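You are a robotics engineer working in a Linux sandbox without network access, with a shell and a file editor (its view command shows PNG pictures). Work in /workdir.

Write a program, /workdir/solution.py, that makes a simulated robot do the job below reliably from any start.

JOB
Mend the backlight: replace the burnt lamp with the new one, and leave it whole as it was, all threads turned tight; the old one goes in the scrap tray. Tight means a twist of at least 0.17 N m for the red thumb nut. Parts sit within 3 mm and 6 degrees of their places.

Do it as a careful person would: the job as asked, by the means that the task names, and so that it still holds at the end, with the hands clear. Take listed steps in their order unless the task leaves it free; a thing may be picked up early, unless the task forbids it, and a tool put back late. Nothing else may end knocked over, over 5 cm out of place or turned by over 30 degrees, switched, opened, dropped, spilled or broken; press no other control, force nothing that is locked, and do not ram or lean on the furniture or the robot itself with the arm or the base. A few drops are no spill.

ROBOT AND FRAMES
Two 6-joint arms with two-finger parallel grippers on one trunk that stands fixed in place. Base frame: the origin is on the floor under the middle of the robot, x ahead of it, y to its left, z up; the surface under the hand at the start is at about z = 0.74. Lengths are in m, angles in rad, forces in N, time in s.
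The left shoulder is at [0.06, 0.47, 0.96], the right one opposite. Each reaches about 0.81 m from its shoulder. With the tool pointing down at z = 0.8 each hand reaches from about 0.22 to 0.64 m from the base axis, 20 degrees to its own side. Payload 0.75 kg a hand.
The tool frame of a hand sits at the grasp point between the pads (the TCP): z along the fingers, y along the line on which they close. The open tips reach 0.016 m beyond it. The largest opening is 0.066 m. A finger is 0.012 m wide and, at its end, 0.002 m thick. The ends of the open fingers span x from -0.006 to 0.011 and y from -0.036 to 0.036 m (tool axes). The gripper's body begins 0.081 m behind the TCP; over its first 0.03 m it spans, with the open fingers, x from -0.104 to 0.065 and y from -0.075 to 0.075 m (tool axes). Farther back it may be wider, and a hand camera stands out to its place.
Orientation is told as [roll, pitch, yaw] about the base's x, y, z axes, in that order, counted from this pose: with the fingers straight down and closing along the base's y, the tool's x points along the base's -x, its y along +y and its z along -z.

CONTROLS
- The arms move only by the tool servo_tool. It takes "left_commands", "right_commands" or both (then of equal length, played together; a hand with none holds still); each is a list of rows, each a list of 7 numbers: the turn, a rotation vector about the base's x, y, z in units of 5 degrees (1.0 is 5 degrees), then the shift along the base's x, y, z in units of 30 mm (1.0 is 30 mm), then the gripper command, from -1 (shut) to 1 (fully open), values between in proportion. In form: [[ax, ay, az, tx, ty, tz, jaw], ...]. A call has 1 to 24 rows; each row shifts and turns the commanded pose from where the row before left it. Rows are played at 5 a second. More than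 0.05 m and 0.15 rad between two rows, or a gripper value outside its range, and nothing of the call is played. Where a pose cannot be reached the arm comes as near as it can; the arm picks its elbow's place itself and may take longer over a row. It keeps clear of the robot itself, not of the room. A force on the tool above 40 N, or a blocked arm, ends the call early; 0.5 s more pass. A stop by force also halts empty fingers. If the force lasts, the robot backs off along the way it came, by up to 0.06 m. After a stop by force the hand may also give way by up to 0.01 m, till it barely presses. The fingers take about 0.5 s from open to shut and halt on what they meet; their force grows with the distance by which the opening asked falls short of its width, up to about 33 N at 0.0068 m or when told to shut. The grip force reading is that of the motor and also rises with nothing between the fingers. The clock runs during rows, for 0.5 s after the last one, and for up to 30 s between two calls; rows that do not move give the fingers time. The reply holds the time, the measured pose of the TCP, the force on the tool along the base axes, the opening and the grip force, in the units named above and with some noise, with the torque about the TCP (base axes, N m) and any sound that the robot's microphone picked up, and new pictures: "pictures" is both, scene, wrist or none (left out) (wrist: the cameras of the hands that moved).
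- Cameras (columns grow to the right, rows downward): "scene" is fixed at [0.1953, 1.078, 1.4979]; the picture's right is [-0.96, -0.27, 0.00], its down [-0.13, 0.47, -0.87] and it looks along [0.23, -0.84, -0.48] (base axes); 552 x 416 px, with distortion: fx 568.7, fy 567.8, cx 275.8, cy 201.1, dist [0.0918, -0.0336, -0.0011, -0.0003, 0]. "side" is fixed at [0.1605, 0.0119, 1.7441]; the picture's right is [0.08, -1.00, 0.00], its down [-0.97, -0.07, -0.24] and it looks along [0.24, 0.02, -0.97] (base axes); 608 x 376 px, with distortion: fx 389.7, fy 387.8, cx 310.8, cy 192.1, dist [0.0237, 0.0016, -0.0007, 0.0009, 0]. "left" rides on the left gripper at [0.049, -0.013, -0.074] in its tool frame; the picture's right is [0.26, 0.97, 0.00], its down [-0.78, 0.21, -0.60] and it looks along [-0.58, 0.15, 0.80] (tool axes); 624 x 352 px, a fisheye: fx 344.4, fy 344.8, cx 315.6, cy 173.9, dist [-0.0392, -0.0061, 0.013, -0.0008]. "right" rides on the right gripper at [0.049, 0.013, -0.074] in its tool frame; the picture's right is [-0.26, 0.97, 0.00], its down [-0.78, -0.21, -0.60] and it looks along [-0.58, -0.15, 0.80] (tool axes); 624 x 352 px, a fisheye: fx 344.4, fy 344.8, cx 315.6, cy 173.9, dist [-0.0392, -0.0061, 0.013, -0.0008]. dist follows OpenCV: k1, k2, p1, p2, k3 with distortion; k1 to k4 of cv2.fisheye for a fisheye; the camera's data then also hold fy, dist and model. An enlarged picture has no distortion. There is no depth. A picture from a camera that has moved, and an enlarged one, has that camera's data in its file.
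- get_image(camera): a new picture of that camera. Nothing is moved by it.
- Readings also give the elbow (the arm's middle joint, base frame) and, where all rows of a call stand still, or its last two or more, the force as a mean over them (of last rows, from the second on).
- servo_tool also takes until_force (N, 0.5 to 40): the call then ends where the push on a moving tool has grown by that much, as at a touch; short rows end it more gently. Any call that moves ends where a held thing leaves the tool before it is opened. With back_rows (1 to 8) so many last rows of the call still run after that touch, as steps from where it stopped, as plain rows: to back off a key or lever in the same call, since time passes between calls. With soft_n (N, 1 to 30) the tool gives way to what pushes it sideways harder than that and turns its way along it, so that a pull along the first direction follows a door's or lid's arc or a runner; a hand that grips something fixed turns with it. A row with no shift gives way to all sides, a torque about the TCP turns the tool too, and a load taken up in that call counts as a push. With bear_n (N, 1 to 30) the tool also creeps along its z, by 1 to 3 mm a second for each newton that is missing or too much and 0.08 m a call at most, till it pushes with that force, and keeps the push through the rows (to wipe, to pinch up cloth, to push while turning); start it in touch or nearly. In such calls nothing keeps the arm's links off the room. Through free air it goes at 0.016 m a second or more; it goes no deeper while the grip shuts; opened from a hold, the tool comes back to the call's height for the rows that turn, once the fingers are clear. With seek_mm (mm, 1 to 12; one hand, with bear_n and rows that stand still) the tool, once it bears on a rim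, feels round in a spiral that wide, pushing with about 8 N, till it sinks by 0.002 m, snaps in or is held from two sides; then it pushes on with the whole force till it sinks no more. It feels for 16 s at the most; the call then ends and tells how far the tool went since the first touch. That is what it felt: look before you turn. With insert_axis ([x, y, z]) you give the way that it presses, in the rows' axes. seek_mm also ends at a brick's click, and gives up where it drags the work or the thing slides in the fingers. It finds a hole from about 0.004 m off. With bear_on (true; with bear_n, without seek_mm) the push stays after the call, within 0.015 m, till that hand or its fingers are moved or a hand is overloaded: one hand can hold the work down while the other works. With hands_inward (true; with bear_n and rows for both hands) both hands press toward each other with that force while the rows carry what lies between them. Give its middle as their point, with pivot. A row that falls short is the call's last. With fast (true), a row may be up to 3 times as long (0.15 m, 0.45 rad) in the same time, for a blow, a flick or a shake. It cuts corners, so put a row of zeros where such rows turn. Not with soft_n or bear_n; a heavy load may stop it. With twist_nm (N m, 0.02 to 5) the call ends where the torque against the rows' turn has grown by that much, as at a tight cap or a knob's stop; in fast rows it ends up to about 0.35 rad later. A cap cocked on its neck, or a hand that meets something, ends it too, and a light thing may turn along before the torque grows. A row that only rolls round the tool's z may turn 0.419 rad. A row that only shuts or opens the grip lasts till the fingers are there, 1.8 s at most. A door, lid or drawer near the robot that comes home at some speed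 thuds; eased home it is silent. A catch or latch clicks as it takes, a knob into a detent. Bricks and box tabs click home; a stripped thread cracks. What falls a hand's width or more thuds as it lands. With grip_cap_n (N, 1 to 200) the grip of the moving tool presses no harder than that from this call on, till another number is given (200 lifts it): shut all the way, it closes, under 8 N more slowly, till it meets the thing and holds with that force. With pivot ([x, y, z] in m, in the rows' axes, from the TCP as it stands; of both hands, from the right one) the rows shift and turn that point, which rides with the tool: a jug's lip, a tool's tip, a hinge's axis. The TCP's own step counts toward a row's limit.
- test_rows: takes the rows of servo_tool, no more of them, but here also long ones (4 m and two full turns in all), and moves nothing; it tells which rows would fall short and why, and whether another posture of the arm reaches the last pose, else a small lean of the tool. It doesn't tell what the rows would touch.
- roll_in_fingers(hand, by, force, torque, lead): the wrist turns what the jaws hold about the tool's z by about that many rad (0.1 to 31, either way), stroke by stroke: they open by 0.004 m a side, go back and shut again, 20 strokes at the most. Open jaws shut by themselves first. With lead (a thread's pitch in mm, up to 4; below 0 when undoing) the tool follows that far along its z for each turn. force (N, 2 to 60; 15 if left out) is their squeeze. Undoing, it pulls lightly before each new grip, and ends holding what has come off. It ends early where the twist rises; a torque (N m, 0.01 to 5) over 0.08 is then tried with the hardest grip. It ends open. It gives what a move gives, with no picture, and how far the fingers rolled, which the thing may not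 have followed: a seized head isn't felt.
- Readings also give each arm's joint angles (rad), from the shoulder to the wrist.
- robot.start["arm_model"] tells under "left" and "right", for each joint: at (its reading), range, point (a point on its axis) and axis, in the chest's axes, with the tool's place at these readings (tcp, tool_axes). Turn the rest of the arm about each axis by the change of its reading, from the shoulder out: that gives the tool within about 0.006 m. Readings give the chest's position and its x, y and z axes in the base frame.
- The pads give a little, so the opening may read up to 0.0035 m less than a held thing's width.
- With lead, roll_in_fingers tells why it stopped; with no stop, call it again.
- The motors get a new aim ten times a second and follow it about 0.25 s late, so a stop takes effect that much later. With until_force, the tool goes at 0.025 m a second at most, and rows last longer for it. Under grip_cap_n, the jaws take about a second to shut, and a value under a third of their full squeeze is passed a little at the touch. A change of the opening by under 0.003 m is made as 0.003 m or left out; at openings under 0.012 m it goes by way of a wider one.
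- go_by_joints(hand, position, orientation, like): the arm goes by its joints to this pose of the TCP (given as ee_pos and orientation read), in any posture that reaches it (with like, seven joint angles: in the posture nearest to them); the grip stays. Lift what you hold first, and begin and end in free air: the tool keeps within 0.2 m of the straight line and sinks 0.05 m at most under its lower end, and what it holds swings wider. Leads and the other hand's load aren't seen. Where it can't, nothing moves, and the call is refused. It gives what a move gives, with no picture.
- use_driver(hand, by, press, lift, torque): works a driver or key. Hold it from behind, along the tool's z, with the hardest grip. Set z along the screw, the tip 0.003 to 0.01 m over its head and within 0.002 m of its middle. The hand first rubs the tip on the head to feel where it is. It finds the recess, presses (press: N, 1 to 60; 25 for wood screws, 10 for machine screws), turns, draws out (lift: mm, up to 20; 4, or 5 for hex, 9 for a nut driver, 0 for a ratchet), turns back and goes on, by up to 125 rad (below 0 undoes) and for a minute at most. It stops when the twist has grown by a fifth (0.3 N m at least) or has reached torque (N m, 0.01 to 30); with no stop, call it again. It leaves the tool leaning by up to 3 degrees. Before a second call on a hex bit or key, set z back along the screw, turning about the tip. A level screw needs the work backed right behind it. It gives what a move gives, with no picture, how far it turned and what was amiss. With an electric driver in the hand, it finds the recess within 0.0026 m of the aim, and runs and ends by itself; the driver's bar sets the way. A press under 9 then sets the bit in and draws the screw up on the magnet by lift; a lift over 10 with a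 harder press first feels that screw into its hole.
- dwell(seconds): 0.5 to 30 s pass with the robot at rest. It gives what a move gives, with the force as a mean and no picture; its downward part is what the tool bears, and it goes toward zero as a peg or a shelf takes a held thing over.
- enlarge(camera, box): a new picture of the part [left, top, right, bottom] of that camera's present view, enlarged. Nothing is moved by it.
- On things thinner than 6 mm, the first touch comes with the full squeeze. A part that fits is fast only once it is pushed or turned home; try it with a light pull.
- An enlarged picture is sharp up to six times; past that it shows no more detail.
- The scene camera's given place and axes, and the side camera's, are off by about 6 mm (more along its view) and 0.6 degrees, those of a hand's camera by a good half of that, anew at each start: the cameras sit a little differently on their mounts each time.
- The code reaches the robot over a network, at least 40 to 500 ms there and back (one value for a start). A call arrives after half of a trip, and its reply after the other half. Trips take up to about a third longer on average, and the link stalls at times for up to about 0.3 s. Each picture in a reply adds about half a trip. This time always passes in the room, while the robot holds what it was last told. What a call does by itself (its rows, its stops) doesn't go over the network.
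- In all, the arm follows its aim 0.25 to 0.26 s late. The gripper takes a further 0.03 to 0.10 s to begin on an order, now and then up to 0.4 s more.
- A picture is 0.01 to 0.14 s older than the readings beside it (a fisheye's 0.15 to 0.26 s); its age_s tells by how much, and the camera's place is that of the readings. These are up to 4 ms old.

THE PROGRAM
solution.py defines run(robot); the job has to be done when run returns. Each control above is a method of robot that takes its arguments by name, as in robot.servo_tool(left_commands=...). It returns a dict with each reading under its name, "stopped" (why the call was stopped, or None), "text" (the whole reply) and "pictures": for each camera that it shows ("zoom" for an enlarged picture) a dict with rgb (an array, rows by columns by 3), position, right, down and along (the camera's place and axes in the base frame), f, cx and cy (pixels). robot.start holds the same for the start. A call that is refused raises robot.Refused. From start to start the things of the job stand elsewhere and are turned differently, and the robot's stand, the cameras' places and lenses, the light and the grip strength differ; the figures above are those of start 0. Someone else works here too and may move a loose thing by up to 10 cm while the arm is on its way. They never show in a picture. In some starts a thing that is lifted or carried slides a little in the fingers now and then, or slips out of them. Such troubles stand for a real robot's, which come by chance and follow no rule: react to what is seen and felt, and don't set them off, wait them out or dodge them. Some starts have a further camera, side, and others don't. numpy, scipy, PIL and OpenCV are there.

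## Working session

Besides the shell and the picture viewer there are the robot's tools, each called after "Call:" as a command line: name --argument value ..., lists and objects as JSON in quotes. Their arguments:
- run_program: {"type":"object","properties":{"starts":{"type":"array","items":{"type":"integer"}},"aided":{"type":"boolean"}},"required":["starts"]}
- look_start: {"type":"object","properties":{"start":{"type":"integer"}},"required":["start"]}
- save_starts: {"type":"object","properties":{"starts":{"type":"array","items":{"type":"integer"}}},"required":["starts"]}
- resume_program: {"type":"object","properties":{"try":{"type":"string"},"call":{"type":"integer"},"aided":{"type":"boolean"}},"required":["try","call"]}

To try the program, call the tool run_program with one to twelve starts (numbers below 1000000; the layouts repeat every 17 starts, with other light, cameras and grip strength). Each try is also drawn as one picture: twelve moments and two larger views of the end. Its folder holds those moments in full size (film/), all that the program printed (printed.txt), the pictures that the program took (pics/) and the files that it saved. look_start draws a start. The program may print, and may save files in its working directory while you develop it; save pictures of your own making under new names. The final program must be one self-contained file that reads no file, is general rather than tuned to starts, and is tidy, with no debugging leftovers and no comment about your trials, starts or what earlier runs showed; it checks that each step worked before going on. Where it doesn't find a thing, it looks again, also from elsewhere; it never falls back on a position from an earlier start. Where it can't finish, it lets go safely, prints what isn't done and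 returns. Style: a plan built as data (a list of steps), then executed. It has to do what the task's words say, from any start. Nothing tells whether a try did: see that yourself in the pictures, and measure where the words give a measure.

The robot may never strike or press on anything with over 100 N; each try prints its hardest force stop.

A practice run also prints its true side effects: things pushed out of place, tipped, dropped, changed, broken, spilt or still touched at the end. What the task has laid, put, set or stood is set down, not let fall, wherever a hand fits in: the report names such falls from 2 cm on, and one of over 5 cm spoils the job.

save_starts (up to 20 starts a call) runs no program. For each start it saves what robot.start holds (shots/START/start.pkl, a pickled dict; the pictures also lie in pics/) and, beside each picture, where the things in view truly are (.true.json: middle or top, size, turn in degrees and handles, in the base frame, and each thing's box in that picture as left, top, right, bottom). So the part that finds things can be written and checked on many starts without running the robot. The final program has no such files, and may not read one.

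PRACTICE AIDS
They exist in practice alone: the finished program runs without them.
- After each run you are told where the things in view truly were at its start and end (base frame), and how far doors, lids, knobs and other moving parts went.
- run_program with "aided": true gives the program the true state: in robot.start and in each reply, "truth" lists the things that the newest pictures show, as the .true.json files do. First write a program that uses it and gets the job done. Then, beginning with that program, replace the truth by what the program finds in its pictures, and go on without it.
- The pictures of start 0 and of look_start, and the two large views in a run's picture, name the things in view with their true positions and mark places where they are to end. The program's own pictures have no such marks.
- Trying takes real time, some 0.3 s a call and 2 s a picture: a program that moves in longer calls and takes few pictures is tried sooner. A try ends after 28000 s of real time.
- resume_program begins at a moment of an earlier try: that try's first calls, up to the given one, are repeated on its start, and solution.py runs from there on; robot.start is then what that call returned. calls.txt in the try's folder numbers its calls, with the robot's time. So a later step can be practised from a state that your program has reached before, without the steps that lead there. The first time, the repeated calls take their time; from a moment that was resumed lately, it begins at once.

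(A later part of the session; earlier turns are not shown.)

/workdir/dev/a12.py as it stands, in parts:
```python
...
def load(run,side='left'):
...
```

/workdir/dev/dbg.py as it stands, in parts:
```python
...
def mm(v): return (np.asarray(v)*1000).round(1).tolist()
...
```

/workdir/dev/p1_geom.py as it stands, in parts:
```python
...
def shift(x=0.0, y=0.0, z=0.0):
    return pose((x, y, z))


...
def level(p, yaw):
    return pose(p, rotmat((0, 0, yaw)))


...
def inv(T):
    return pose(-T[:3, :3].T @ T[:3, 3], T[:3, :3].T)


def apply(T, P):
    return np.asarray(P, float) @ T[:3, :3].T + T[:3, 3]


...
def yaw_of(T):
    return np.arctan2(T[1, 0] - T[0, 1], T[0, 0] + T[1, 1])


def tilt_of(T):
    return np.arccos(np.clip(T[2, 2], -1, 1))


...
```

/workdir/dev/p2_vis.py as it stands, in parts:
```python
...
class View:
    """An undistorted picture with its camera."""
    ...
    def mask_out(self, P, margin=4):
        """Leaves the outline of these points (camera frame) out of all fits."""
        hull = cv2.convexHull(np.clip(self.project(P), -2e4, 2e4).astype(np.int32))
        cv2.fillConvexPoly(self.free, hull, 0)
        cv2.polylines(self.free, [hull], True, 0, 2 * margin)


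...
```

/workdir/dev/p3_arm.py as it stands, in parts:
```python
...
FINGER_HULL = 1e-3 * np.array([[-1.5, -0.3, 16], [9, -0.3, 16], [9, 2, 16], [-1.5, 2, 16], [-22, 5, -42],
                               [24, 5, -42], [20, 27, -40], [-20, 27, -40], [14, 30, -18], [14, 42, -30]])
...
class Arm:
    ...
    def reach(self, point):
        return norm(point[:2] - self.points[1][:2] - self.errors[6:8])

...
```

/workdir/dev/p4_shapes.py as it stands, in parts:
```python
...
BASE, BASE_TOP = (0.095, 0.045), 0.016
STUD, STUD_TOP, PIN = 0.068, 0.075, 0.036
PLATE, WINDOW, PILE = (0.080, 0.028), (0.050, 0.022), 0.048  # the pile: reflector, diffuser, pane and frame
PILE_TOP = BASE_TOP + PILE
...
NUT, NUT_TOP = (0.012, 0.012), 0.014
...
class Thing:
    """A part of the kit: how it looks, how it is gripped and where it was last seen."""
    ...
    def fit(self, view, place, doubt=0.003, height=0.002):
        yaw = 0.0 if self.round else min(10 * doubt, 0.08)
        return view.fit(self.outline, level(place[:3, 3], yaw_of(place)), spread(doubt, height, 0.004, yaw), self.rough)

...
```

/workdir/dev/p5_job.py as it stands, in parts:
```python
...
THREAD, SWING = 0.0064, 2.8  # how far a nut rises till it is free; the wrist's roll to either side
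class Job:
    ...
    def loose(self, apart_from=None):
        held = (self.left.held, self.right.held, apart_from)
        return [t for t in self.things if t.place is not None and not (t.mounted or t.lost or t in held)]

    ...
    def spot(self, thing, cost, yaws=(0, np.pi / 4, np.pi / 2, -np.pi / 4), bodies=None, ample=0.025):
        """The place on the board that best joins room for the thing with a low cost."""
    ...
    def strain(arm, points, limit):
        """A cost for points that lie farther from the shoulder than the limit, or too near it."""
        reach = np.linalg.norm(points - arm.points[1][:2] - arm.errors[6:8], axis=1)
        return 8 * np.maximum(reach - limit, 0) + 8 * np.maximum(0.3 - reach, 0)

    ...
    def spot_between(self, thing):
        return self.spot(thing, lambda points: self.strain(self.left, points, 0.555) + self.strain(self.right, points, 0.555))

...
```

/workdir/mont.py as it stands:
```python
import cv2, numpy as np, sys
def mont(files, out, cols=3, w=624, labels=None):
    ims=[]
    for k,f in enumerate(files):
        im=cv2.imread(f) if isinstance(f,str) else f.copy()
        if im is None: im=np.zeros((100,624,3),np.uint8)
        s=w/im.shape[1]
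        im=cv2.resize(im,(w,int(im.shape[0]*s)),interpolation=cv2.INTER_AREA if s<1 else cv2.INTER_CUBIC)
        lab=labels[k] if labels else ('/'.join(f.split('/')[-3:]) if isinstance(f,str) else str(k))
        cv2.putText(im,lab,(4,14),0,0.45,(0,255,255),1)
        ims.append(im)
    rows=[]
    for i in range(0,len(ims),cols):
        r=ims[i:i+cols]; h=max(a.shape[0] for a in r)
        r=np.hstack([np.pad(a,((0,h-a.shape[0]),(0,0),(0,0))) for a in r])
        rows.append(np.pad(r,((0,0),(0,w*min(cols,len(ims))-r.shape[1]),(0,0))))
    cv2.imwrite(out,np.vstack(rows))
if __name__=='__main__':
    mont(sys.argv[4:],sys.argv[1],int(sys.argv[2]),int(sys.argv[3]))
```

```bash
    finally: dump(); robot.dump()
E
cat > build.sh <<'E'
#!/bin/bash
# usage: build.sh "python lines" [state.pkl] [experiment.py]
cd /workdir; cat dev/p1_geom.py dev/p2_vis.py dev/p3_arm.py dev/p4_shapes.py dev/p5_job.py dev/dbg.py dev/dbg2.py $3 > solution.py
echo "$1" >> solution.py
if [ -n "$2" ]; then echo "STATE='$(base64 -w0 $2)'" >> solution.py; python3 -c "import pickle;print('resume at call',pickle.load(open('$2','rb'))['n'])"; fi
python3 -m py_compile solution.py
E
sed -i "s/'p4_shapes.py','dbg.py'/'p4_shapes.py','p5_job.py','dbg.py'/" dev/lib.py
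./build.sh "VERBOSE=2; TRIES=2"; cat > dev/a19.py <<'E'
exec(open('dev/lib.py').read())
import json,glob
S=pickle.load(open('runs/027_start0/calls.pkl','rb'))[0]
def P(T): return '(%.0f %.0f|%.0f)'%(*(T[:2,3]*1000),np.degrees(yaw_of(T)))
ims=[]
for s in range(17):
    T={}
    for k in (s,s+17):
      for f in glob.glob('shots/%d/pics/*.true.json'%k):
        d=json.load(open(f)); d=d if isinstance(d,list) else d.get('things',d)
        for t in d:
            if 'centre' in t and 'yaw' in t and (t['name'] not in T or len(t['size'])==3): T[t['name']]=t
    j=Job(Fake(S)); lv=lambda n:level(T[n]['centre'][:2]+[BOARD],np.radians(T[n]['yaw']))
    if 'new lamp' not in T or 'scrap tray' not in T: print(s,'missing',T.keys()); continue
    b=next(T[n] for n in ('backlight base','wooden field frame','opal pane','white reflector') if n in T)
    j.base.place=level(b['centre'][:2]+[BOARD],-np.pi/2); j.new.place=lv('new lamp'); j.tray.place=lv('scrap tray'); j.rails.place=level(j.base.place[:3,3]+[-0.025,0.23,0],0)
    im=np.full((420,200,3),255,np.uint8)
    def box(pl,half,col,th=1):
        c=apply(pl,[(x*half[0],y*half[1],0) for x,y in ((1,1),(1,-1),(-1,-1),(-1,1))]); cv2.polylines(im,[np.column_stack([(c[:,0]-0.23)*500,(0.5-c[:,1])*500]).astype(np.int32)],True,col,th)
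    box(j.board(),BOARD_HALF,(0,0,0))
    for pl,h,t in j.bodies(): box(pl,h,(150,150,150))
    j.lay_out(); box(j.work,BASE,(0,0,0),2); box(j.shelf,PLATE,(0,100,200),2); o=[]
    def pick(arm,thing,goal):
        g=j.choose_grip(arm,thing,goal); o.append(arm.side[0]+('X' if g is None else '%.0f'%np.degrees(tilt_of(g@DOWN)))); j.th=thing
    def sd(arm,place):
        o.append('%s r%.0f'%(P(place),1000*room(j.th,place[None,:2,3],yaw_of(place),j.bodies(j.th))[0])); j.th.place=place; j.th.mounted=False; box(place,j.th.half,{'n':(0,200,0),'b':(200,0,0),'t':(0,0,255)}[j.th.name[0]],2)
    j.pick=pick; j.set_down=sd; j.lay_lamp_ready(); pick(j.left,j.base,j.work); j.base.place=j.work
    for n in (j.near_nut,j.far_nut): j.th=n; p=j.spot_near(n,j.work@n.seat,j.left); sd(j.left,p)
    j.pile.place=j.shelf; j.pile.mounted=False; j.burnt.place=j.work@j.burnt.seat; j.bring(j.burnt,j.tray.place,j.right)
    print(s,P(j.home),P(j.work),'%.3f'%j.left.reach(apply(j.work,(STUD,0,0))),P(j.shelf),' '.join(o)); cv2.putText(im,str(s),(2,12),0,0.45,(0,0,0)); ims.append(im)
while len(ims)%9: ims.append(im*0)
cv2.imwrite('/tmp/m.png',np.vstack([np.hstack(ims[i:i+9]) for i in range(0,len(ims),9)]))
E
time python3 dev/a19.py
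```

```text
0 (475 140|-90) (435 180|-90) 0.519 (435 386|-90) l0 (320 50|90) r57 l0 (350 250|0) r28 (350 150|0) r28 l0 (300 -45|90) r9 r10
1 (425 40|-90) (355 110|-90) 0.520 (455 270|-90) l0 (355 270|0) r9 l0 (270 165|0) r28 (270 40|0) r28 l0 (270 -40|90) r23 r0
2 (475 140|-90) (435 180|-90) 0.519 (435 386|-90) r0 (345 -5|0) r42 l0 (320 50|90) r57 l0 (350 250|0) r28 (350 150|0) r28 l0 (300 -45|90) r9 r10
3 (425 140|-90) (410 155|-90) 0.519 (410 370|-90) l0 (295 155|0) r42 l0 (325 230|0) r28 (325 80|0) r28 l0 (295 -30|0) r58 r0
4 (425 140|-90) (410 155|-90) 0.519 (410 370|-90) l10 (295 155|0) r42 l0 (325 230|0) r28 (325 80|0) r28 l0 (295 -30|0) r58 r0
5 (475 40|-90) (355 110|-90) 0.520 (455 270|-90) r0 (300 -35|90) r77 l0 (355 270|0) r9 l10 (440 100|0) r28 (470 145|90) r21 l0 (300 -35|90) r7 r0
6 (475 40|-90) (355 110|-90) 0.520 (455 270|-90) l15 (355 270|0) r9 l10 (440 100|0) r28 (470 145|90) r21 l0 (300 -35|90) r7 r0
7 (475 40|-90) (355 110|-90) 0.520 (455 270|-90) r0 (300 -35|90) r77 l0 (355 270|0) r9 l10 (440 100|0) r28 (470 145|90) r21 l0 (300 -35|90) r7 r0
8 (475 40|-90) (355 110|-90) 0.520 (455 270|-90) r0 (300 -35|90) r77 l0 (355 270|0) r9 l10 (440 100|0) r28 (470 145|90) r21 l0 (300 -35|90) r7 r0
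9 (475 90|-90) (410 155|-90) 0.519 (510 320|-90) l0 (310 35|90) r67 l0 (325 215|0) r28 (325 135|0) r28 l0 (370 -5|45) r11 r0
10 (425 40|-90) (355 110|-90) 0.520 (455 270|-90) r0 (270 -40|90) r56 l0 (355 270|0) r9 l0 (270 165|0) r28 (270 40|0) r28 l0 (270 -40|90) r23 r0
11 (475 140|-90) (435 180|-90) 0.519 (435 386|-90) r0 (345 -5|0) r42 l0 (320 50|90) r57 l0 (350 250|0) r28 (350 150|0) r28 l0 (300 -45|90) r9 r10
12 (475 40|-90) (355 110|-90) 0.520 (455 270|-90) r0 (300 -35|90) r77 l0 (355 270|0) r9 l10 (440 100|0) r28 (470 145|90) r21 l0 (300 -35|90) r7 r0
13 (475 140|-90) (435 180|-90) 0.519 (435 386|-90) r0 (320 -20|90) r43 l0 (320 50|90) r57 l0 (350 250|0) r28 (350 150|0) r28 l0 (300 -45|90) r9 r0
14 (475 40|-90) (355 110|-90) 0.520 (455 270|-90) r0 (300 -35|90) r77 l0 (355 270|0) r9 l10 (440 100|0) r28 (470 145|90) r21 l0 (300 -35|90) r7 r0
15 (425 40|-90) (355 110|-90) 0.520 (455 270|-90) r0 (270 -40|90) r56 l0 (355 270|0) r9 l0 (270 165|0) r28 (270 40|0) r28 l0 (270 -40|90) r23 r0
16 (475 40|-90) (355 110|-90) 0.520 (455 270|-90) l5 (355 270|0) r9 l10 (440 100|0) r28 (470 145|90) r21 l0 (300 -35|90) r7 r0
real	0m6.697s
user	0m6.730s
sys	0m0.076s
```

View /tmp/m.png

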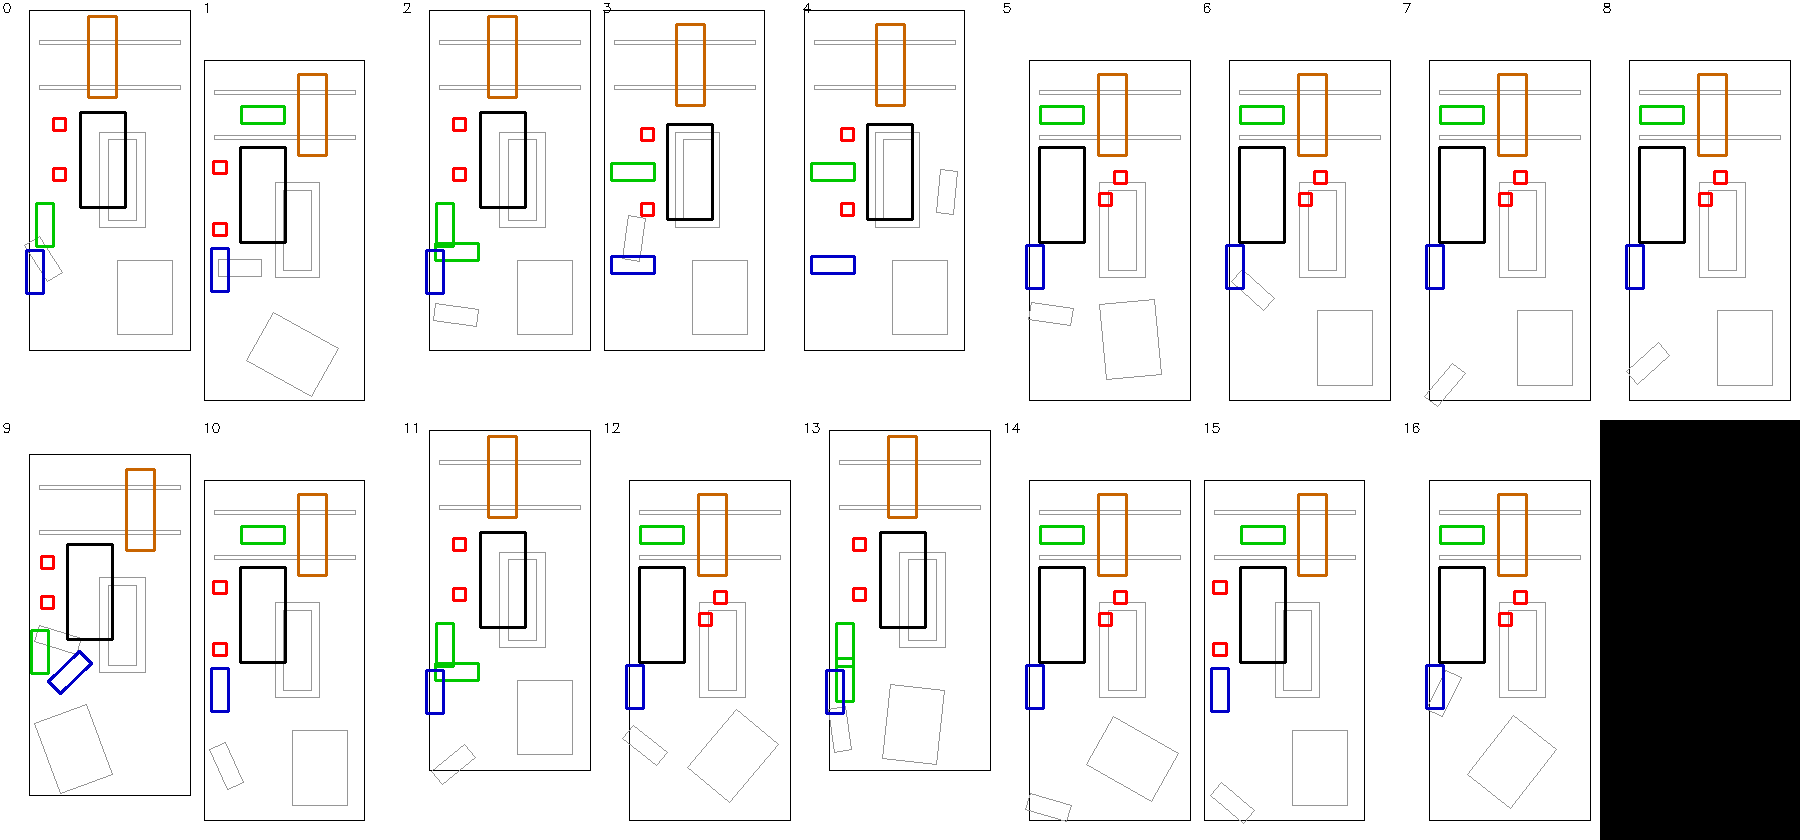

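```bash
cd /workdir && cat > rep.py <<'E'
class F:
    def __init__(s,p): s.p='/workdir/dev/'+p; s.s=open(s.p).read()
    def __call__(s,a,b):
        assert s.s.count(a)==1,(s.s.count(a),a)
        s.s=s.s.replace(a,b); open(s.p,'w').write(s.s)
    def between(s,a,b,new):
        i=s.s.index(a); j=s.s.index(b,i); s.s=s.s[:i]+new+s.s[j:]; open(s.p,'w').write(s.s)
E
python3 - <<'E'
from rep import F
f=F('p5_job.py')
f('''        self.reserved = []  # bodies that stand for places to be kept free
''','''        self.reserved, self.blocked = [], []  # bodies for places to be kept free, and for places found taken
''')
f('''        return [body for thing in self.loose(apart_from) for body in thing.bodies(thing.place)]''','''        return [body for thing in self.loose(apart_from) for body in thing.bodies(thing.place)] + self.blocked''')
f('self.reserved.append((place, thing.half, thing.top))','self.blocked.append((place, thing.half, thing.top))')
f('margin + 0.015)','margin + 0.01)')
f('''    def spot_between(self, thing):
        return self.spot(thing, lambda points: self.strain(self.left, points, 0.555) + self.strain(self.right, points, 0.555))
''','''    def spot_between(self, thing, bodies):
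        """A place that both hands reach."""
        return self.spot(thing, lambda points: sum(self.strain(arm, points, 0.562) for arm in (self.left, self.right)),
                         bodies=bodies)
''')
f('self.spot_between(thing)\n','self.spot_between(thing, self.bodies(thing))\n')
f('points + end, 0.52)','points + end, 0.53)')
f('''        self.reserved = self.reserved + self.pile.bodies(self.shelf)
''','''        between = self.spot_between(self.burnt, fixed + self.reserved)
        self.reserved = self.reserved + self.pile.bodies(self.shelf) + self.burnt.bodies(between)
''')
f('''            self.base.outline, self.base.colour, self.base.patch, self.base.top = base_edges, dark, BASE, BASE_TOP
''','''            self.dress_base(False)
''')
f('''    def take_off_pile(self):''','''    def dress_base(self, whole):
        """Sets how the base looks and what of it is in a hand's way, with its frames or without."""
        base = self.base
        base.outline, base.colour, base.patch, base.top = (
            (whole_outline, brown, PLATE, PILE_TOP) if whole else (base_edges, dark, BASE, BASE_TOP))
        tower = (PLATE, PILE_TOP + THREAD + NUT_TOP) if whole else ((STUD + 0.003, 0.003), STUD_TOP)
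        base.blocks = [(np.eye(4), BASE, BASE_TOP), (np.eye(4), *tower)]

    def take_off_pile(self):''')
f('''        self.base.blocks = [(np.eye(4), BASE, BASE_TOP), (np.eye(4), PLATE, PILE_TOP + THREAD + NUT_TOP)]
''','''        self.dress_base(True)
''')
f=F('dbg2.py'); f("('grip','spins','blocks','rough')","('grip','spins','rough')")
E
sed -i 's/j.pile.place=j.shelf;/j.dress_base(False); j.pile.place=j.shelf;/' dev/a19.py; python3 dev/a19.py | sed -n '1,2p;4p;6p;10p'; ./build.sh "VERBOSE=2; TRIES=2"
```

```text
0 (475 140|-90) (440 170|-90) 0.529 (440 370|-90) l0 (320 170|90) r57 l0 (355 270|0) r24 (355 70|0) r28 l0 (350 -10|0) r31 r10
1 (425 40|-90) (365 105|-90) 0.530 (465 270|-90) l0 (255 105|90) r71 l0 (350 270|90) r29 (445 105|0) r23 l0 (275 -45|90) r28 r0
3 (425 140|-90) (415 145|-90) 0.530 (415 370|-90) l0 (300 145|0) r37 l0 (330 220|0) r28 (330 70|0) r28 l0 (300 -35|0) r56 r0
5 (475 40|-90) (370 110|-90) 0.529 (470 270|-90) r0 (350 -10|0) r37 l0 (370 270|0) r9 l10 (355 355|90) r24 (445 110|0) r18 l0 (310 -40|90) r12 r0
9 (475 90|-90) (415 145|-90) 0.530 (515 320|-90) l0 (305 145|90) r72 l0 (400 320|90) r29 (490 160|0) r18 l0 (325 -20|90) r26 r0
```

Call:
run_program --starts '[12]' --aided true

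```text
start 12: the program ran to its end; ended at 823 s after 538 calls; force stops 0; side effects: lb base was pushed out of place; picture: runs/028_start12/film.png
truly, at the start (base frame, m): new lamp middle [0.32, -0.151, 0.753], turned 142.0 degrees; white reflector middle [0.475, 0.04, 0.774], turned -90.0 degrees; blue diffuser frame middle [0.475, 0.04, 0.788], turned -90.0 degrees; opal pane middle [0.475, 0.04, 0.796], turned -90.0 degrees; wooden field frame middle [0.475, 0.04, 0.806], turned -90.0 degrees; red thumb nut middle [0.475, 0.108, 0.819], turned -90.0 degrees; red thumb nut middle [0.475, -0.028, 0.819], turned -90.0 degrees; scrap tray top [0.496, -0.172, 0.752], turned -130.0 degrees; repair kit board middle [0.45, 0.04, 0.748], turned -90.0 degrees; backlight base middle [0.475, 0.04, 0.786], turned -90.0 degrees; scrap tray middle [0.496, -0.172, 0.76], turned 50.0 degrees; backlight leaflet middle [0.736, 0.066, 0.873], turned -91.0 degrees
truly, at the end (base frame, m): new lamp middle [0.377, 0.268, 0.753], turned 1.0 degrees; white reflector middle [0.474, 0.27, 0.766], turned -90.0 degrees; blue diffuser frame middle [0.474, 0.27, 0.78], turned -90.0 degrees; opal pane middle [0.474, 0.27, 0.788], turned -90.0 degrees; wooden field frame middle [0.474, 0.27, 0.798], turned -90.0 degrees; red thumb nut middle [0.359, 0.357, 0.755], turned -30.0 degrees; red thumb nut middle [0.445, 0.11, 0.755], turned 132.0 degrees; burnt lamp middle [0.497, -0.172, 0.757], turned -130.0 degrees; scrap tray top [0.496, -0.172, 0.752], turned -130.0 degrees; scrap tray middle [0.496, -0.172, 0.76], turned 50.0 degrees; backlight base middle [0.372, 0.112, 0.786], turned -90.0 degrees
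0) 0.97 58
== 7 #331 t=0 take off the far thumb nut
   #337 sight l backlight (369.9 108.6 746.7|-91.2 t0.3) 1.0 146
   #341 sight l backlight (370.1 109.1 746.7|-91.2 t0.2) 1.0 88
   #347 sight l backlight (370.2 108.8 747.1|-91.2 t0.2) 1.0 88
   #355 sight l backlight (370.3 108.7 747.2|-91.1 t0.2) 1.0 88
   #362 sight l backlight (370.3 108.7 747.4|-91.2 t0.2) 1.0 96
   #369 sight l backlight (370.1 108.7 747.5|-91.2 t0.1) 1.0 94
   #375 sight l backlight (370.4 108.9 747.4|-91.1 t0.2) 1.0 96
   #381 sight l backlight (370.3 108.8 747.2|-91.1 t0.1) 1.0 96
   #389 sight l backlight (370.6 108.8 747.3|-91.1 t0.2) 1.0 102
   #396 sight l backlight (370.4 108.5 747.1|-91.1 t0.2) 1.0 113
   #404 in hand thumb nut [1.8, -0.0, -1.9] [-0.0, -0.1, -0.0] 0.82 32 w 0.0233
   #410 in hand thumb nut [0.4, 0.2, -0.7] [-0.05, -0.78, 0.0] 0.98 40 w 0.0233
   #416 sight l thumb nut (445.7 105.4 742.6|-30.5 t0.0) 1.0 60
== 8 #416 t=0 lift the frames off the studs
   #420 sight l backlight (370.1 108.8 747.8|-91.1 t0.0) 1.0 292
   #424 sight l backlight (369.8 108.8 747.7|-91.1 t0.1) 1.0 260
   #430 in hand pile of frames [-0.5, -0.1, -0.5] [0.05, -0.1, -0.04] 0.84 155 w 0.0551
   #435 in hand pile of frames [-0.0, -0.0, -0.0] [-0.05, 0.03, -0.02] 0.91 168 w 0.0551
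   #441 sight l pile of frames (474.2 265.8 755.5|-91.7 t0.1) 1.0 231
== 9 #441 t=0 put the burnt lamp in the scrap tray
   #445 sight l backlight (369.9 109.0 747.8|-91.1 t0.1) 0.99 141
   #449 sight l backlight (369.8 108.9 747.7|-91.1 t0.0) 0.98 96
   #456 in hand burnt lamp [0.2, 0.0, -1.0] [-0.15, -0.35, -0.02] 0.94 142 w 0.0329
   #461 in hand burnt lamp [0.0, 0.1, -0.1] [0.09, -0.05, -0.01] 0.96 146 w 0.0329
   #467 sight l burnt lamp (300.4 -40.8 747.3|-90.0 t0.1) 0.97 165
   #473 sight r burnt lamp (297.0 -36.4 748.7|-89.9 t0.2) 0.93 158
   #477 sight r burnt lamp (296.8 -36.3 749.0|-89.9 t0.1) 0.92 157
   #484 in hand burnt lamp [-0.9, 0.1, -0.0] [-0.02, 0.12, 0.1] 0.89 133 w 0.0329
   #489 in hand burnt lamp [0.3, -0.1, 0.5] [-0.04, -0.53, -0.04] 0.69 103 w 0.0329
   #489 sight r scrap tray (483.6 -175.7 744.4|48.8 t0.0) 0.98 57
   #492 in hand burnt lamp [0.0, 0.0, 0.0] [0.0, 0.0, 0.0] 0.57 85 w 0.0329
   #498 sight r burnt lamp (485.6 -175.1 751.2|-131.3 t0.4) 0.51 86
  !! #498 Failed('the burnt lamp is not where it was') at [('scrap_lamp', 1219), ('set_down', 1064), ('_s', 1337), ('sight', 948)]
  !! #536 Failed('the burnt lamp is nowhere to be seen') at [('recover', 1250), ('find', 925)]
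GAVE UP
```

```bash
cd /workdir && head -62 runs/028_start12/printed.txt; python3 mont.py /tmp/m.png 3 600 runs/028_start12/low_498.png runs/028_start12/hand_492.png runs/028_start12/hand_489.png
```

```text
== 0 #0 t=0 find the backlight
== 1 #14 t=0 calibrate the arms
== 2 #34 t=0 find the other things
== 3 #62 t=0 lay out the work
   home (471.5 36.7 748.0|-91.5 t0.0) work (369.3 107.9 748.0|-91.5 t0.0) shelf (473.5 265.2 756.0|-91.5 t0.0) new (309.4 -149.0 749.2|140.9 t0.0) tray (483.8 -176.0 748.0|48.9 t0.0) rails (448.5 265.9 748.7|178.5 t0.0)
== 4 #62 t=0 lay the new lamp ready
   #67 sight r new lamp (309.5 -148.9 748.7|140.9 t0.2) 1.0 242
   #71 sight r new lamp (309.1 -148.6 748.6|141.0 t0.3) 1.0 241
   #80 in hand new lamp [0.9, -0.1, 0.0] [0.16, -0.52, -0.09] 0.96 214 w 0.0329
   #85 in hand new lamp [-0.0, 0.1, 0.1] [0.17, 0.11, -0.02] 0.95 211 w 0.0329
   #91 sight r new lamp (341.9 -17.4 749.1|-0.1 t0.1) 0.98 237
   #97 sight l new lamp (343.8 -20.7 747.8|-0.1 t0.1) 1.0 242
   #101 sight l new lamp (343.8 -21.0 747.7|-0.1 t0.2) 0.95 231
   #110 in hand new lamp [-0.5, 0.1, -0.2] [-0.19, -0.03, -0.31] 0.96 215 w 0.0329
   #115 in hand new lamp [-0.0, -0.0, 0.0] [-0.14, 0.27, 0.03] 0.87 195 w 0.0329
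   #121 sight l new lamp (375.9 265.5 747.0|-0.0 t0.1) 1.0 242
== 5 #121 t=0 draw the backlight within easy reach
   #125 sight l backlight (472.3 36.8 748.3|-91.5 t0.3) 0.99 286
   #129 sight l backlight (472.2 36.6 747.8|-91.5 t0.3) 0.98 253
   #146 sight l backlight (369.0 109.7 747.9|-91.2 t0.3) 1.0 293
== 6 #155 t=0 take off the near thumb nut
   #160 sight l backlight (368.0 109.6 747.5|-91.2 t0.2) 0.99 167
   #164 sight l backlight (367.9 109.5 747.5|-91.2 t0.1) 1.0 93
   #172 sight l backlight (368.2 109.5 747.6|-91.2 t0.1) 1.0 91
   #179 sight l backlight (368.1 109.5 747.3|-91.2 t0.1) 1.0 94
   #185 sight l backlight (368.1 109.2 747.6|-91.1 t0.1) 1.0 94
   #191 sight l backlight (368.1 109.3 747.6|-91.2 t0.1) 1.0 95
   #197 sight l backlight (368.2 109.2 747.5|-91.2 t0.1) 1.0 96
   #203 sight l backlight (368.1 109.2 747.4|-91.2 t0.1) 1.0 95
   #209 sight l backlight (368.3 109.1 747.5|-91.2 t0.1) 1.0 96
   #215 sight l backlight (368.1 109.0 747.6|-91.2 t0.1) 1.0 96
   #221 sight l backlight (368.3 109.1 747.6|-91.2 t0.1) 1.0 94
   #228 sight l backlight (368.2 108.9 747.7|-91.2 t0.2) 0.99 103
   #236 sight l backlight (368.4 109.0 747.8|-91.2 t0.2) 1.0 101
   #243 sight l backlight (368.4 109.1 747.5|-91.2 t0.1) 1.0 99
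   #250 sight l backlight (368.2 109.0 747.6|-91.2 t0.2) 1.0 101
   #256 sight l backlight (368.1 108.9 747.6|-91.2 t0.2) 0.99 104
   #263 sight l backlight (368.4 108.9 747.5|-91.2 t0.1) 1.0 100
   #270 sight l backlight (368.5 108.8 747.6|-91.2 t0.2) 0.99 104
  !! #270 Failed('the thumb nut does not come off') at [('take_off_nut', 1189)]
   #277 sight l backlight (368.5 108.6 747.5|-91.2 t0.2) 1.0 171
   #281 sight l backlight (368.4 108.7 747.5|-91.2 t0.1) 0.99 101
   #288 sight l backlight (368.5 108.7 747.5|-91.2 t0.1) 1.0 101
   #294 sight l backlight (368.3 108.7 747.7|-91.2 t0.2) 1.0 103
   #300 sight l backlight (368.4 108.8 747.6|-91.2 t0.1) 1.0 100
   #306 sight l backlight (368.5 109.2 747.6|-91.2 t0.1) 1.0 102
   #312 sight l backlight (368.6 108.9 747.7|-91.2 t0.1) 1.0 100
   #319 in hand thumb nut [1.6, 0.2, -2.0] [-0.03, 0.21, 0.0] 0.9 35 w 0.0229
   #325 in hand thumb nut [0.4, 0.0, -0.1] [-0.01, -0.3, 0.0] 0.95 38 w 0.0229
   #331 sight l thumb nut (363.2 353.5 742.5|-29.8 t0.0) 0.97 58
== 7 #331 t=0 take off the far thumb nut
   #337 sight l backlight (369.9 108.6 746.7|-91.2 t0.3) 1.0 146
   #341 sight l backlight (370.1 109.1 746.7|-91.2 t0.2) 1.0 88
   #347 sight l backlight (370.2 108.8 747.1|-91.2 t0.2) 1.0 88
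   #355 sight l backlight (370.3 108.7 747.2|-91.1 t0.2) 1.0 88
   #362 sight l backlight (370.3 108.7 747.4|-91.2 t0.2) 1.0 96
   #369 sight l backlight (370.1 108.7 747.5|-91.2 t0.1) 1.0 94
   #375 sight l backlight (370.4 108.9 747.4|-91.1 t0.2) 1.0 96
   #381 sight l backlight (370.3 108.8 747.2|-91.1 t0.1) 1.0 96
   #389 sight l backlight (370.6 108.8 747.3|-91.1 t0.2) 1.0 102
   #396 sight l backlight (370.4 108.5 747.1|-91.1 t0.2) 1.0 113
   #404 in hand thumb nut [1.8, -0.0, -1.9] [-0.0, -0.1, -0.0] 0.82 32 w 0.0233
```

View /tmp/m.png

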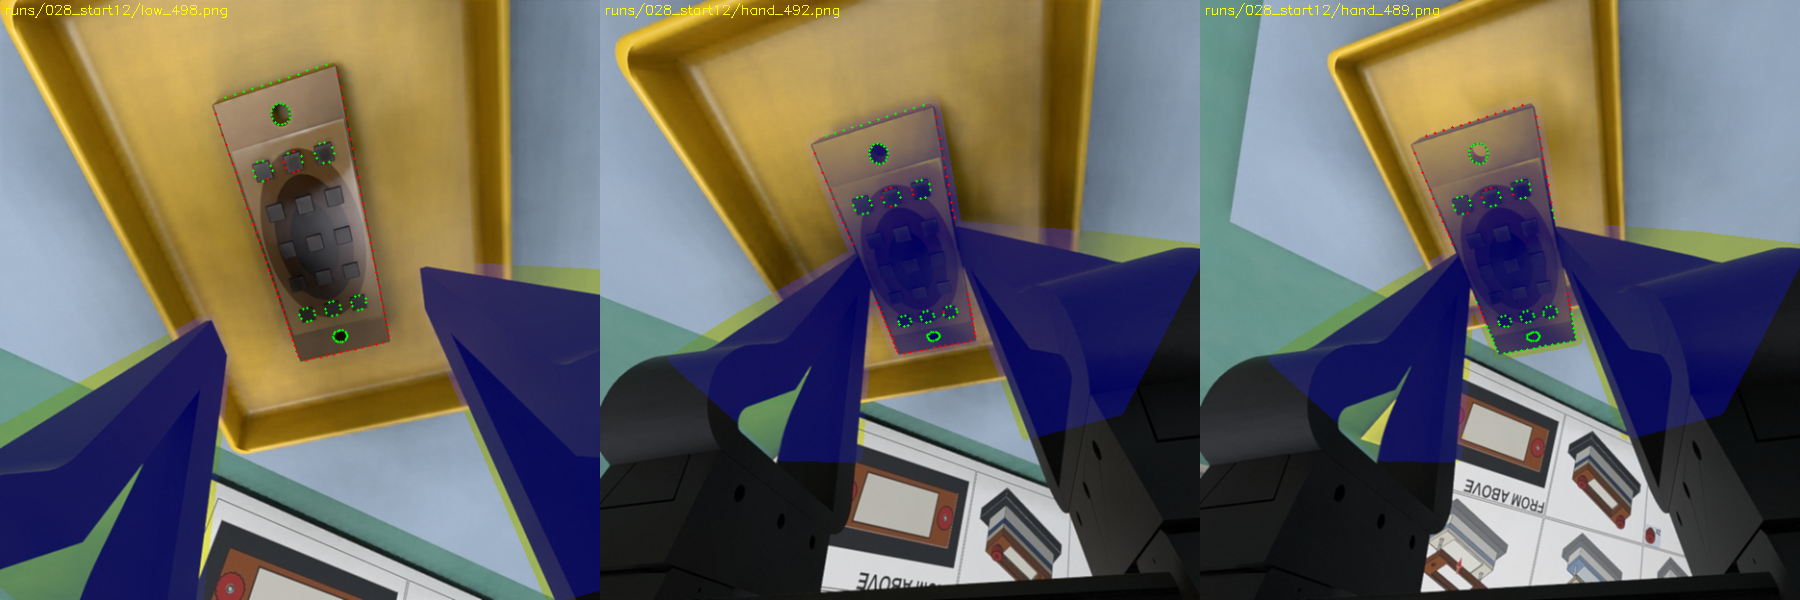

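```bash
cd /workdir && cat >> dev/lib.py <<'E'
def vw(run,n,cache={}):
    if run not in cache: cache[run]={l['n']:l for l in pickle.load(open(run+'/log.pkl','rb')) if 'n' in l}
    l=cache[run][n]
    import os
    f=run+'/'+l['name']+'.png'
    if not os.path.exists(f): f=run+'/pics/%03d_zoom.png'%(n-min(cache[run])+int(sorted(x for x in os.listdir(run+'/pics') if 'zoom' in x)[0][:3]))
    v=View(dict(rgb=cv2.imread(f)[...,::-1],f=l['f'],cx=l['c'][0],cy=l['c'][1],position=l['camera'][:3,3],right=l['camera'][:3,0],down=l['camera'][:3,1],along=l['camera'][:3,2]))
    v.doubt=l['doubt']; v.meta=l
    for side in (-1,1): v.mask_out(apply(inv(l['seat']),(FINGER_HULL+[0,l['width']/2,0])*[1,side,1]))
    return v
def crop(fit,r=130,k=600,gain=1.0):
    v=fit.view; c=fit.uv.mean(0); s=k/(2*r); M=np.array([[s,0,k/2-s*c[0]],[0,s,k/2-s*c[1]]]); im=cv2.warpAffine(np.clip(v.rgb[...,::-1]*gain,0,255).astype(np.uint8),M,(k,k),flags=cv2.INTER_CUBIC)
    for u,g in zip(fit.uv,fit.hits): cv2.circle(im,tuple(int(round(x)) for x in M@np.r_[u,1]),1,(0,255,0) if g else (255,255,0),-1)
    return im
def sheet(ims,cols,out='/tmp/m.png'):
    ims=list(ims)
    while len(ims)%cols: ims.append(ims[0]*0)
    cv2.imwrite(out,np.vstack([np.hstack(ims[i:i+cols]) for i in range(0,len(ims),cols)]))
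def P(T): return '(%.1f %.1f %.1f|%.1f t%.1f)'%(*(T[:3,3]*1000),np.degrees(yaw_of(T)),np.degrees(tilt_of(T)))
E
cat > dev/a20.py <<'E'
exec(open('dev/lib.py').read())
run='runs/028_start12'; nut=Thing('n',nut_outline,red,NUT,NUT_TOP); B=level((0.3703,0.1088,0.7475),np.radians(-91.2)); ims=[]
for n,pl in ((341,B@shift(STUD,0,PILE_TOP)),(396,B@shift(STUD,0,PILE_TOP+0.0064)),(270,B@shift(-STUD,-0.002,PILE_TOP+0.0064)),(404,None),(410,None),(416,shift(0.4457,0.1054,0.746))):
    v=vw(run,n)
    if pl is None: pl=v.camera@inv(v.meta['seat'])@v.meta['hold']
    f=nut.fit(v,pl,0.002); print(n,P(pl),P(f.place),f.share,v.f/f.seen[2,3]/1000,mm(np.sqrt(np.diag(v.doubt))[:3])); ims.append(crop(f,0.017*v.f/f.seen[2,3],gain=1.8))
sheet(ims,3)
E
python3 dev/a20.py
```

```text
[ WARN:0@0.197] global loadsave.cpp:275 findDecoder imread_('runs/028_start12/pics/342_zoom.png'): can't open/read file: check file path/integrity
Traceback (most recent call last):
  File "/workdir/dev/a20.py", line 4, in <module>
    v=vw(run,n)
  File "<string>", line 27, in vw
TypeError: 'NoneType' object is not subscriptable
```

View /tmp/m.png

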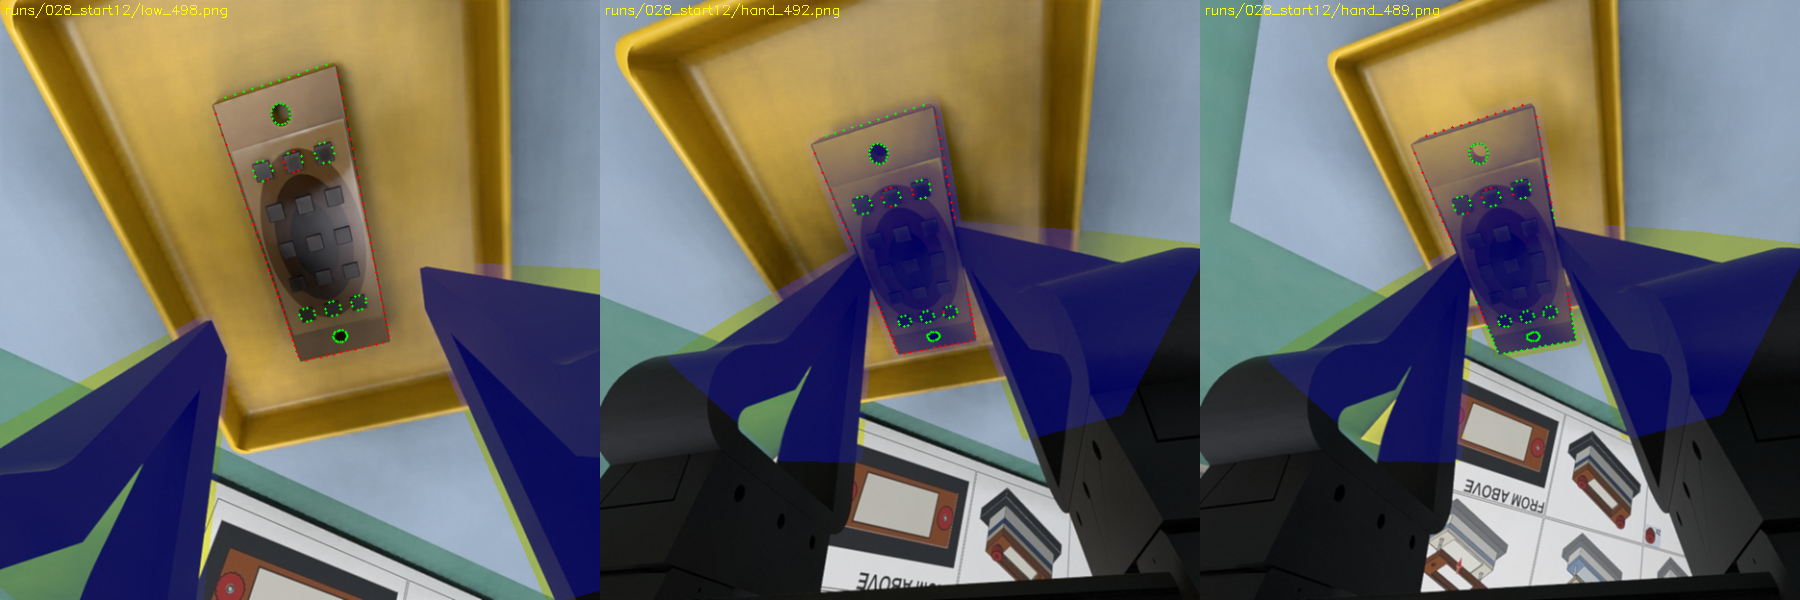

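```bash
cd /workdir && ls runs/028_start12/pics | grep png | tr '\n' ' ' | cut -c1-900; python3 -c "
import pickle
print([l['n'] for l in pickle.load(open('runs/028_start12/log.pkl','rb'))][:60])"; head -14 runs/028_start12/calls.txt; ls runs/028_start12/pics | wc -l
```

```text
000_left.png 000_right.png 000_scene.png 000_side.png 007_zoom.png 012_zoom.png 016_zoom.png 017_zoom.png 020_zoom.png 024_zoom.png 028_zoom.png 031_zoom.png 037_zoom.png 038_zoom.png 042_zoom.png 045_zoom.png 049_zoom.png 054_zoom.png 058_zoom.png 062_zoom.png 067_zoom.png 073_zoom.png 076_zoom.png 083_zoom.png 088_zoom.png 098_zoom.png 105_zoom.png 112_zoom.png 119_zoom.png 123_zoom.png 133_zoom.png 140_zoom.png 147_zoom.png 151_zoom.png 156_zoom.png 175_zoom.png 178_zoom.png 181_zoom.png 185_zoom.png 190_zoom.png 195_zoom.png 204_zoom.png 212_zoom.png 218_zoom.png 225_zoom.png 232_zoom.png 238_zoom.png 245_zoom.png 252_zoom.png 258_zoom.png 266_zoom.png 275_zoom.png 282_zoom.png 290_zoom.png 296_zoom.png 304_zoom.png 311_zoom.png 319_zoom.png 323_zoom.png 330_zoom.png 337_zoom.png 343_zoom.png 350_zoom.png 356_zoom.png 363_zoom.png 370_zoom.png 376_zoom.png 383_zoom.png 387_zoom.png 3
[6, 10, 13, 14, 17, 20, 23, 26, 30, 31, 34, 37, 40, 44, 47, 50, 54, 59, 62, 67, 71, 80, 85, 91, 97, 101, 110, 115, 121, 125, 129, 146, 149, 152, 155, 160, 164, 172, 179, 185, 191, 197, 203, 209, 215, 221, 228, 236, 243, 250, 256, 263, 270, 277, 281, 288, 294, 300, 306, 312]
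1 1.5 s go_by_joints
2 3.0 s go_by_joints
3 3.9 s servo_tool
4 6.4 s servo_tool
5 7.3 s servo_tool
6 7.5 s enlarge
7 10.1 s servo_tool
8 11.6 s servo_tool
9 12.5 s servo_tool
10 12.7 s enlarge
11 16.5 s servo_tool
12 17.4 s servo_tool
13 17.6 s enlarge
14 18.1 s enlarge
214
```

```bash
cd /workdir && python3 - <<'E'
from rep import F
f=F('lib.py')
f.between("    f=run+'/'+l['name']+'.png'\n    if not","    v=View(dict(rgb=cv2.imread(f)","""    Z=sorted((x for x in os.listdir(run+'/pics') if x.endswith('zoom.png')),key=lambda x:int(x.split('_')[0])); f=run+'/pics/'+Z[len(Z)-len(cache[run])+sorted(cache[run]).index(n)]
""")
E
python3 dev/a20.py
```

```text
341 (368.9 40.8 811.5|-91.2 t0.0) (369.1 41.2 811.0|-91.2 t0.0) 0.8833333333333333 4.58709168736513 [0.7, 0.7, 1.1]
396 (368.9 40.8 817.9|-91.2 t0.0) (369.2 41.0 817.3|-91.2 t0.0) 0.8666666666666667 4.622773050729264 [0.7, 0.7, 1.1]
270 (369.7 176.8 817.9|-91.2 t0.0) (370.0 176.4 817.3|-91.2 t0.0) 0.9 4.660026224687705 [0.7, 0.7, 0.7]
404 (369.4 41.4 833.2|146.7 t0.5) (368.0 42.3 831.4|146.7 t0.0) 0.8205128205128205 2.919518608109278 [0.7, 0.7, 1.1]
410 (444.7 105.9 764.8|-29.7 t0.2) (445.1 106.0 764.3|-29.7 t0.0) 0.9024390243902439 2.8946112958202987 [1.0, 1.0, 0.5]
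416 (445.7 105.4 746.0|0.0 t0.0) (445.5 105.5 743.1|-0.0 t0.0) 0.9833333333333333 3.0807881587680113 [1.0, 0.9, 0.5]
```

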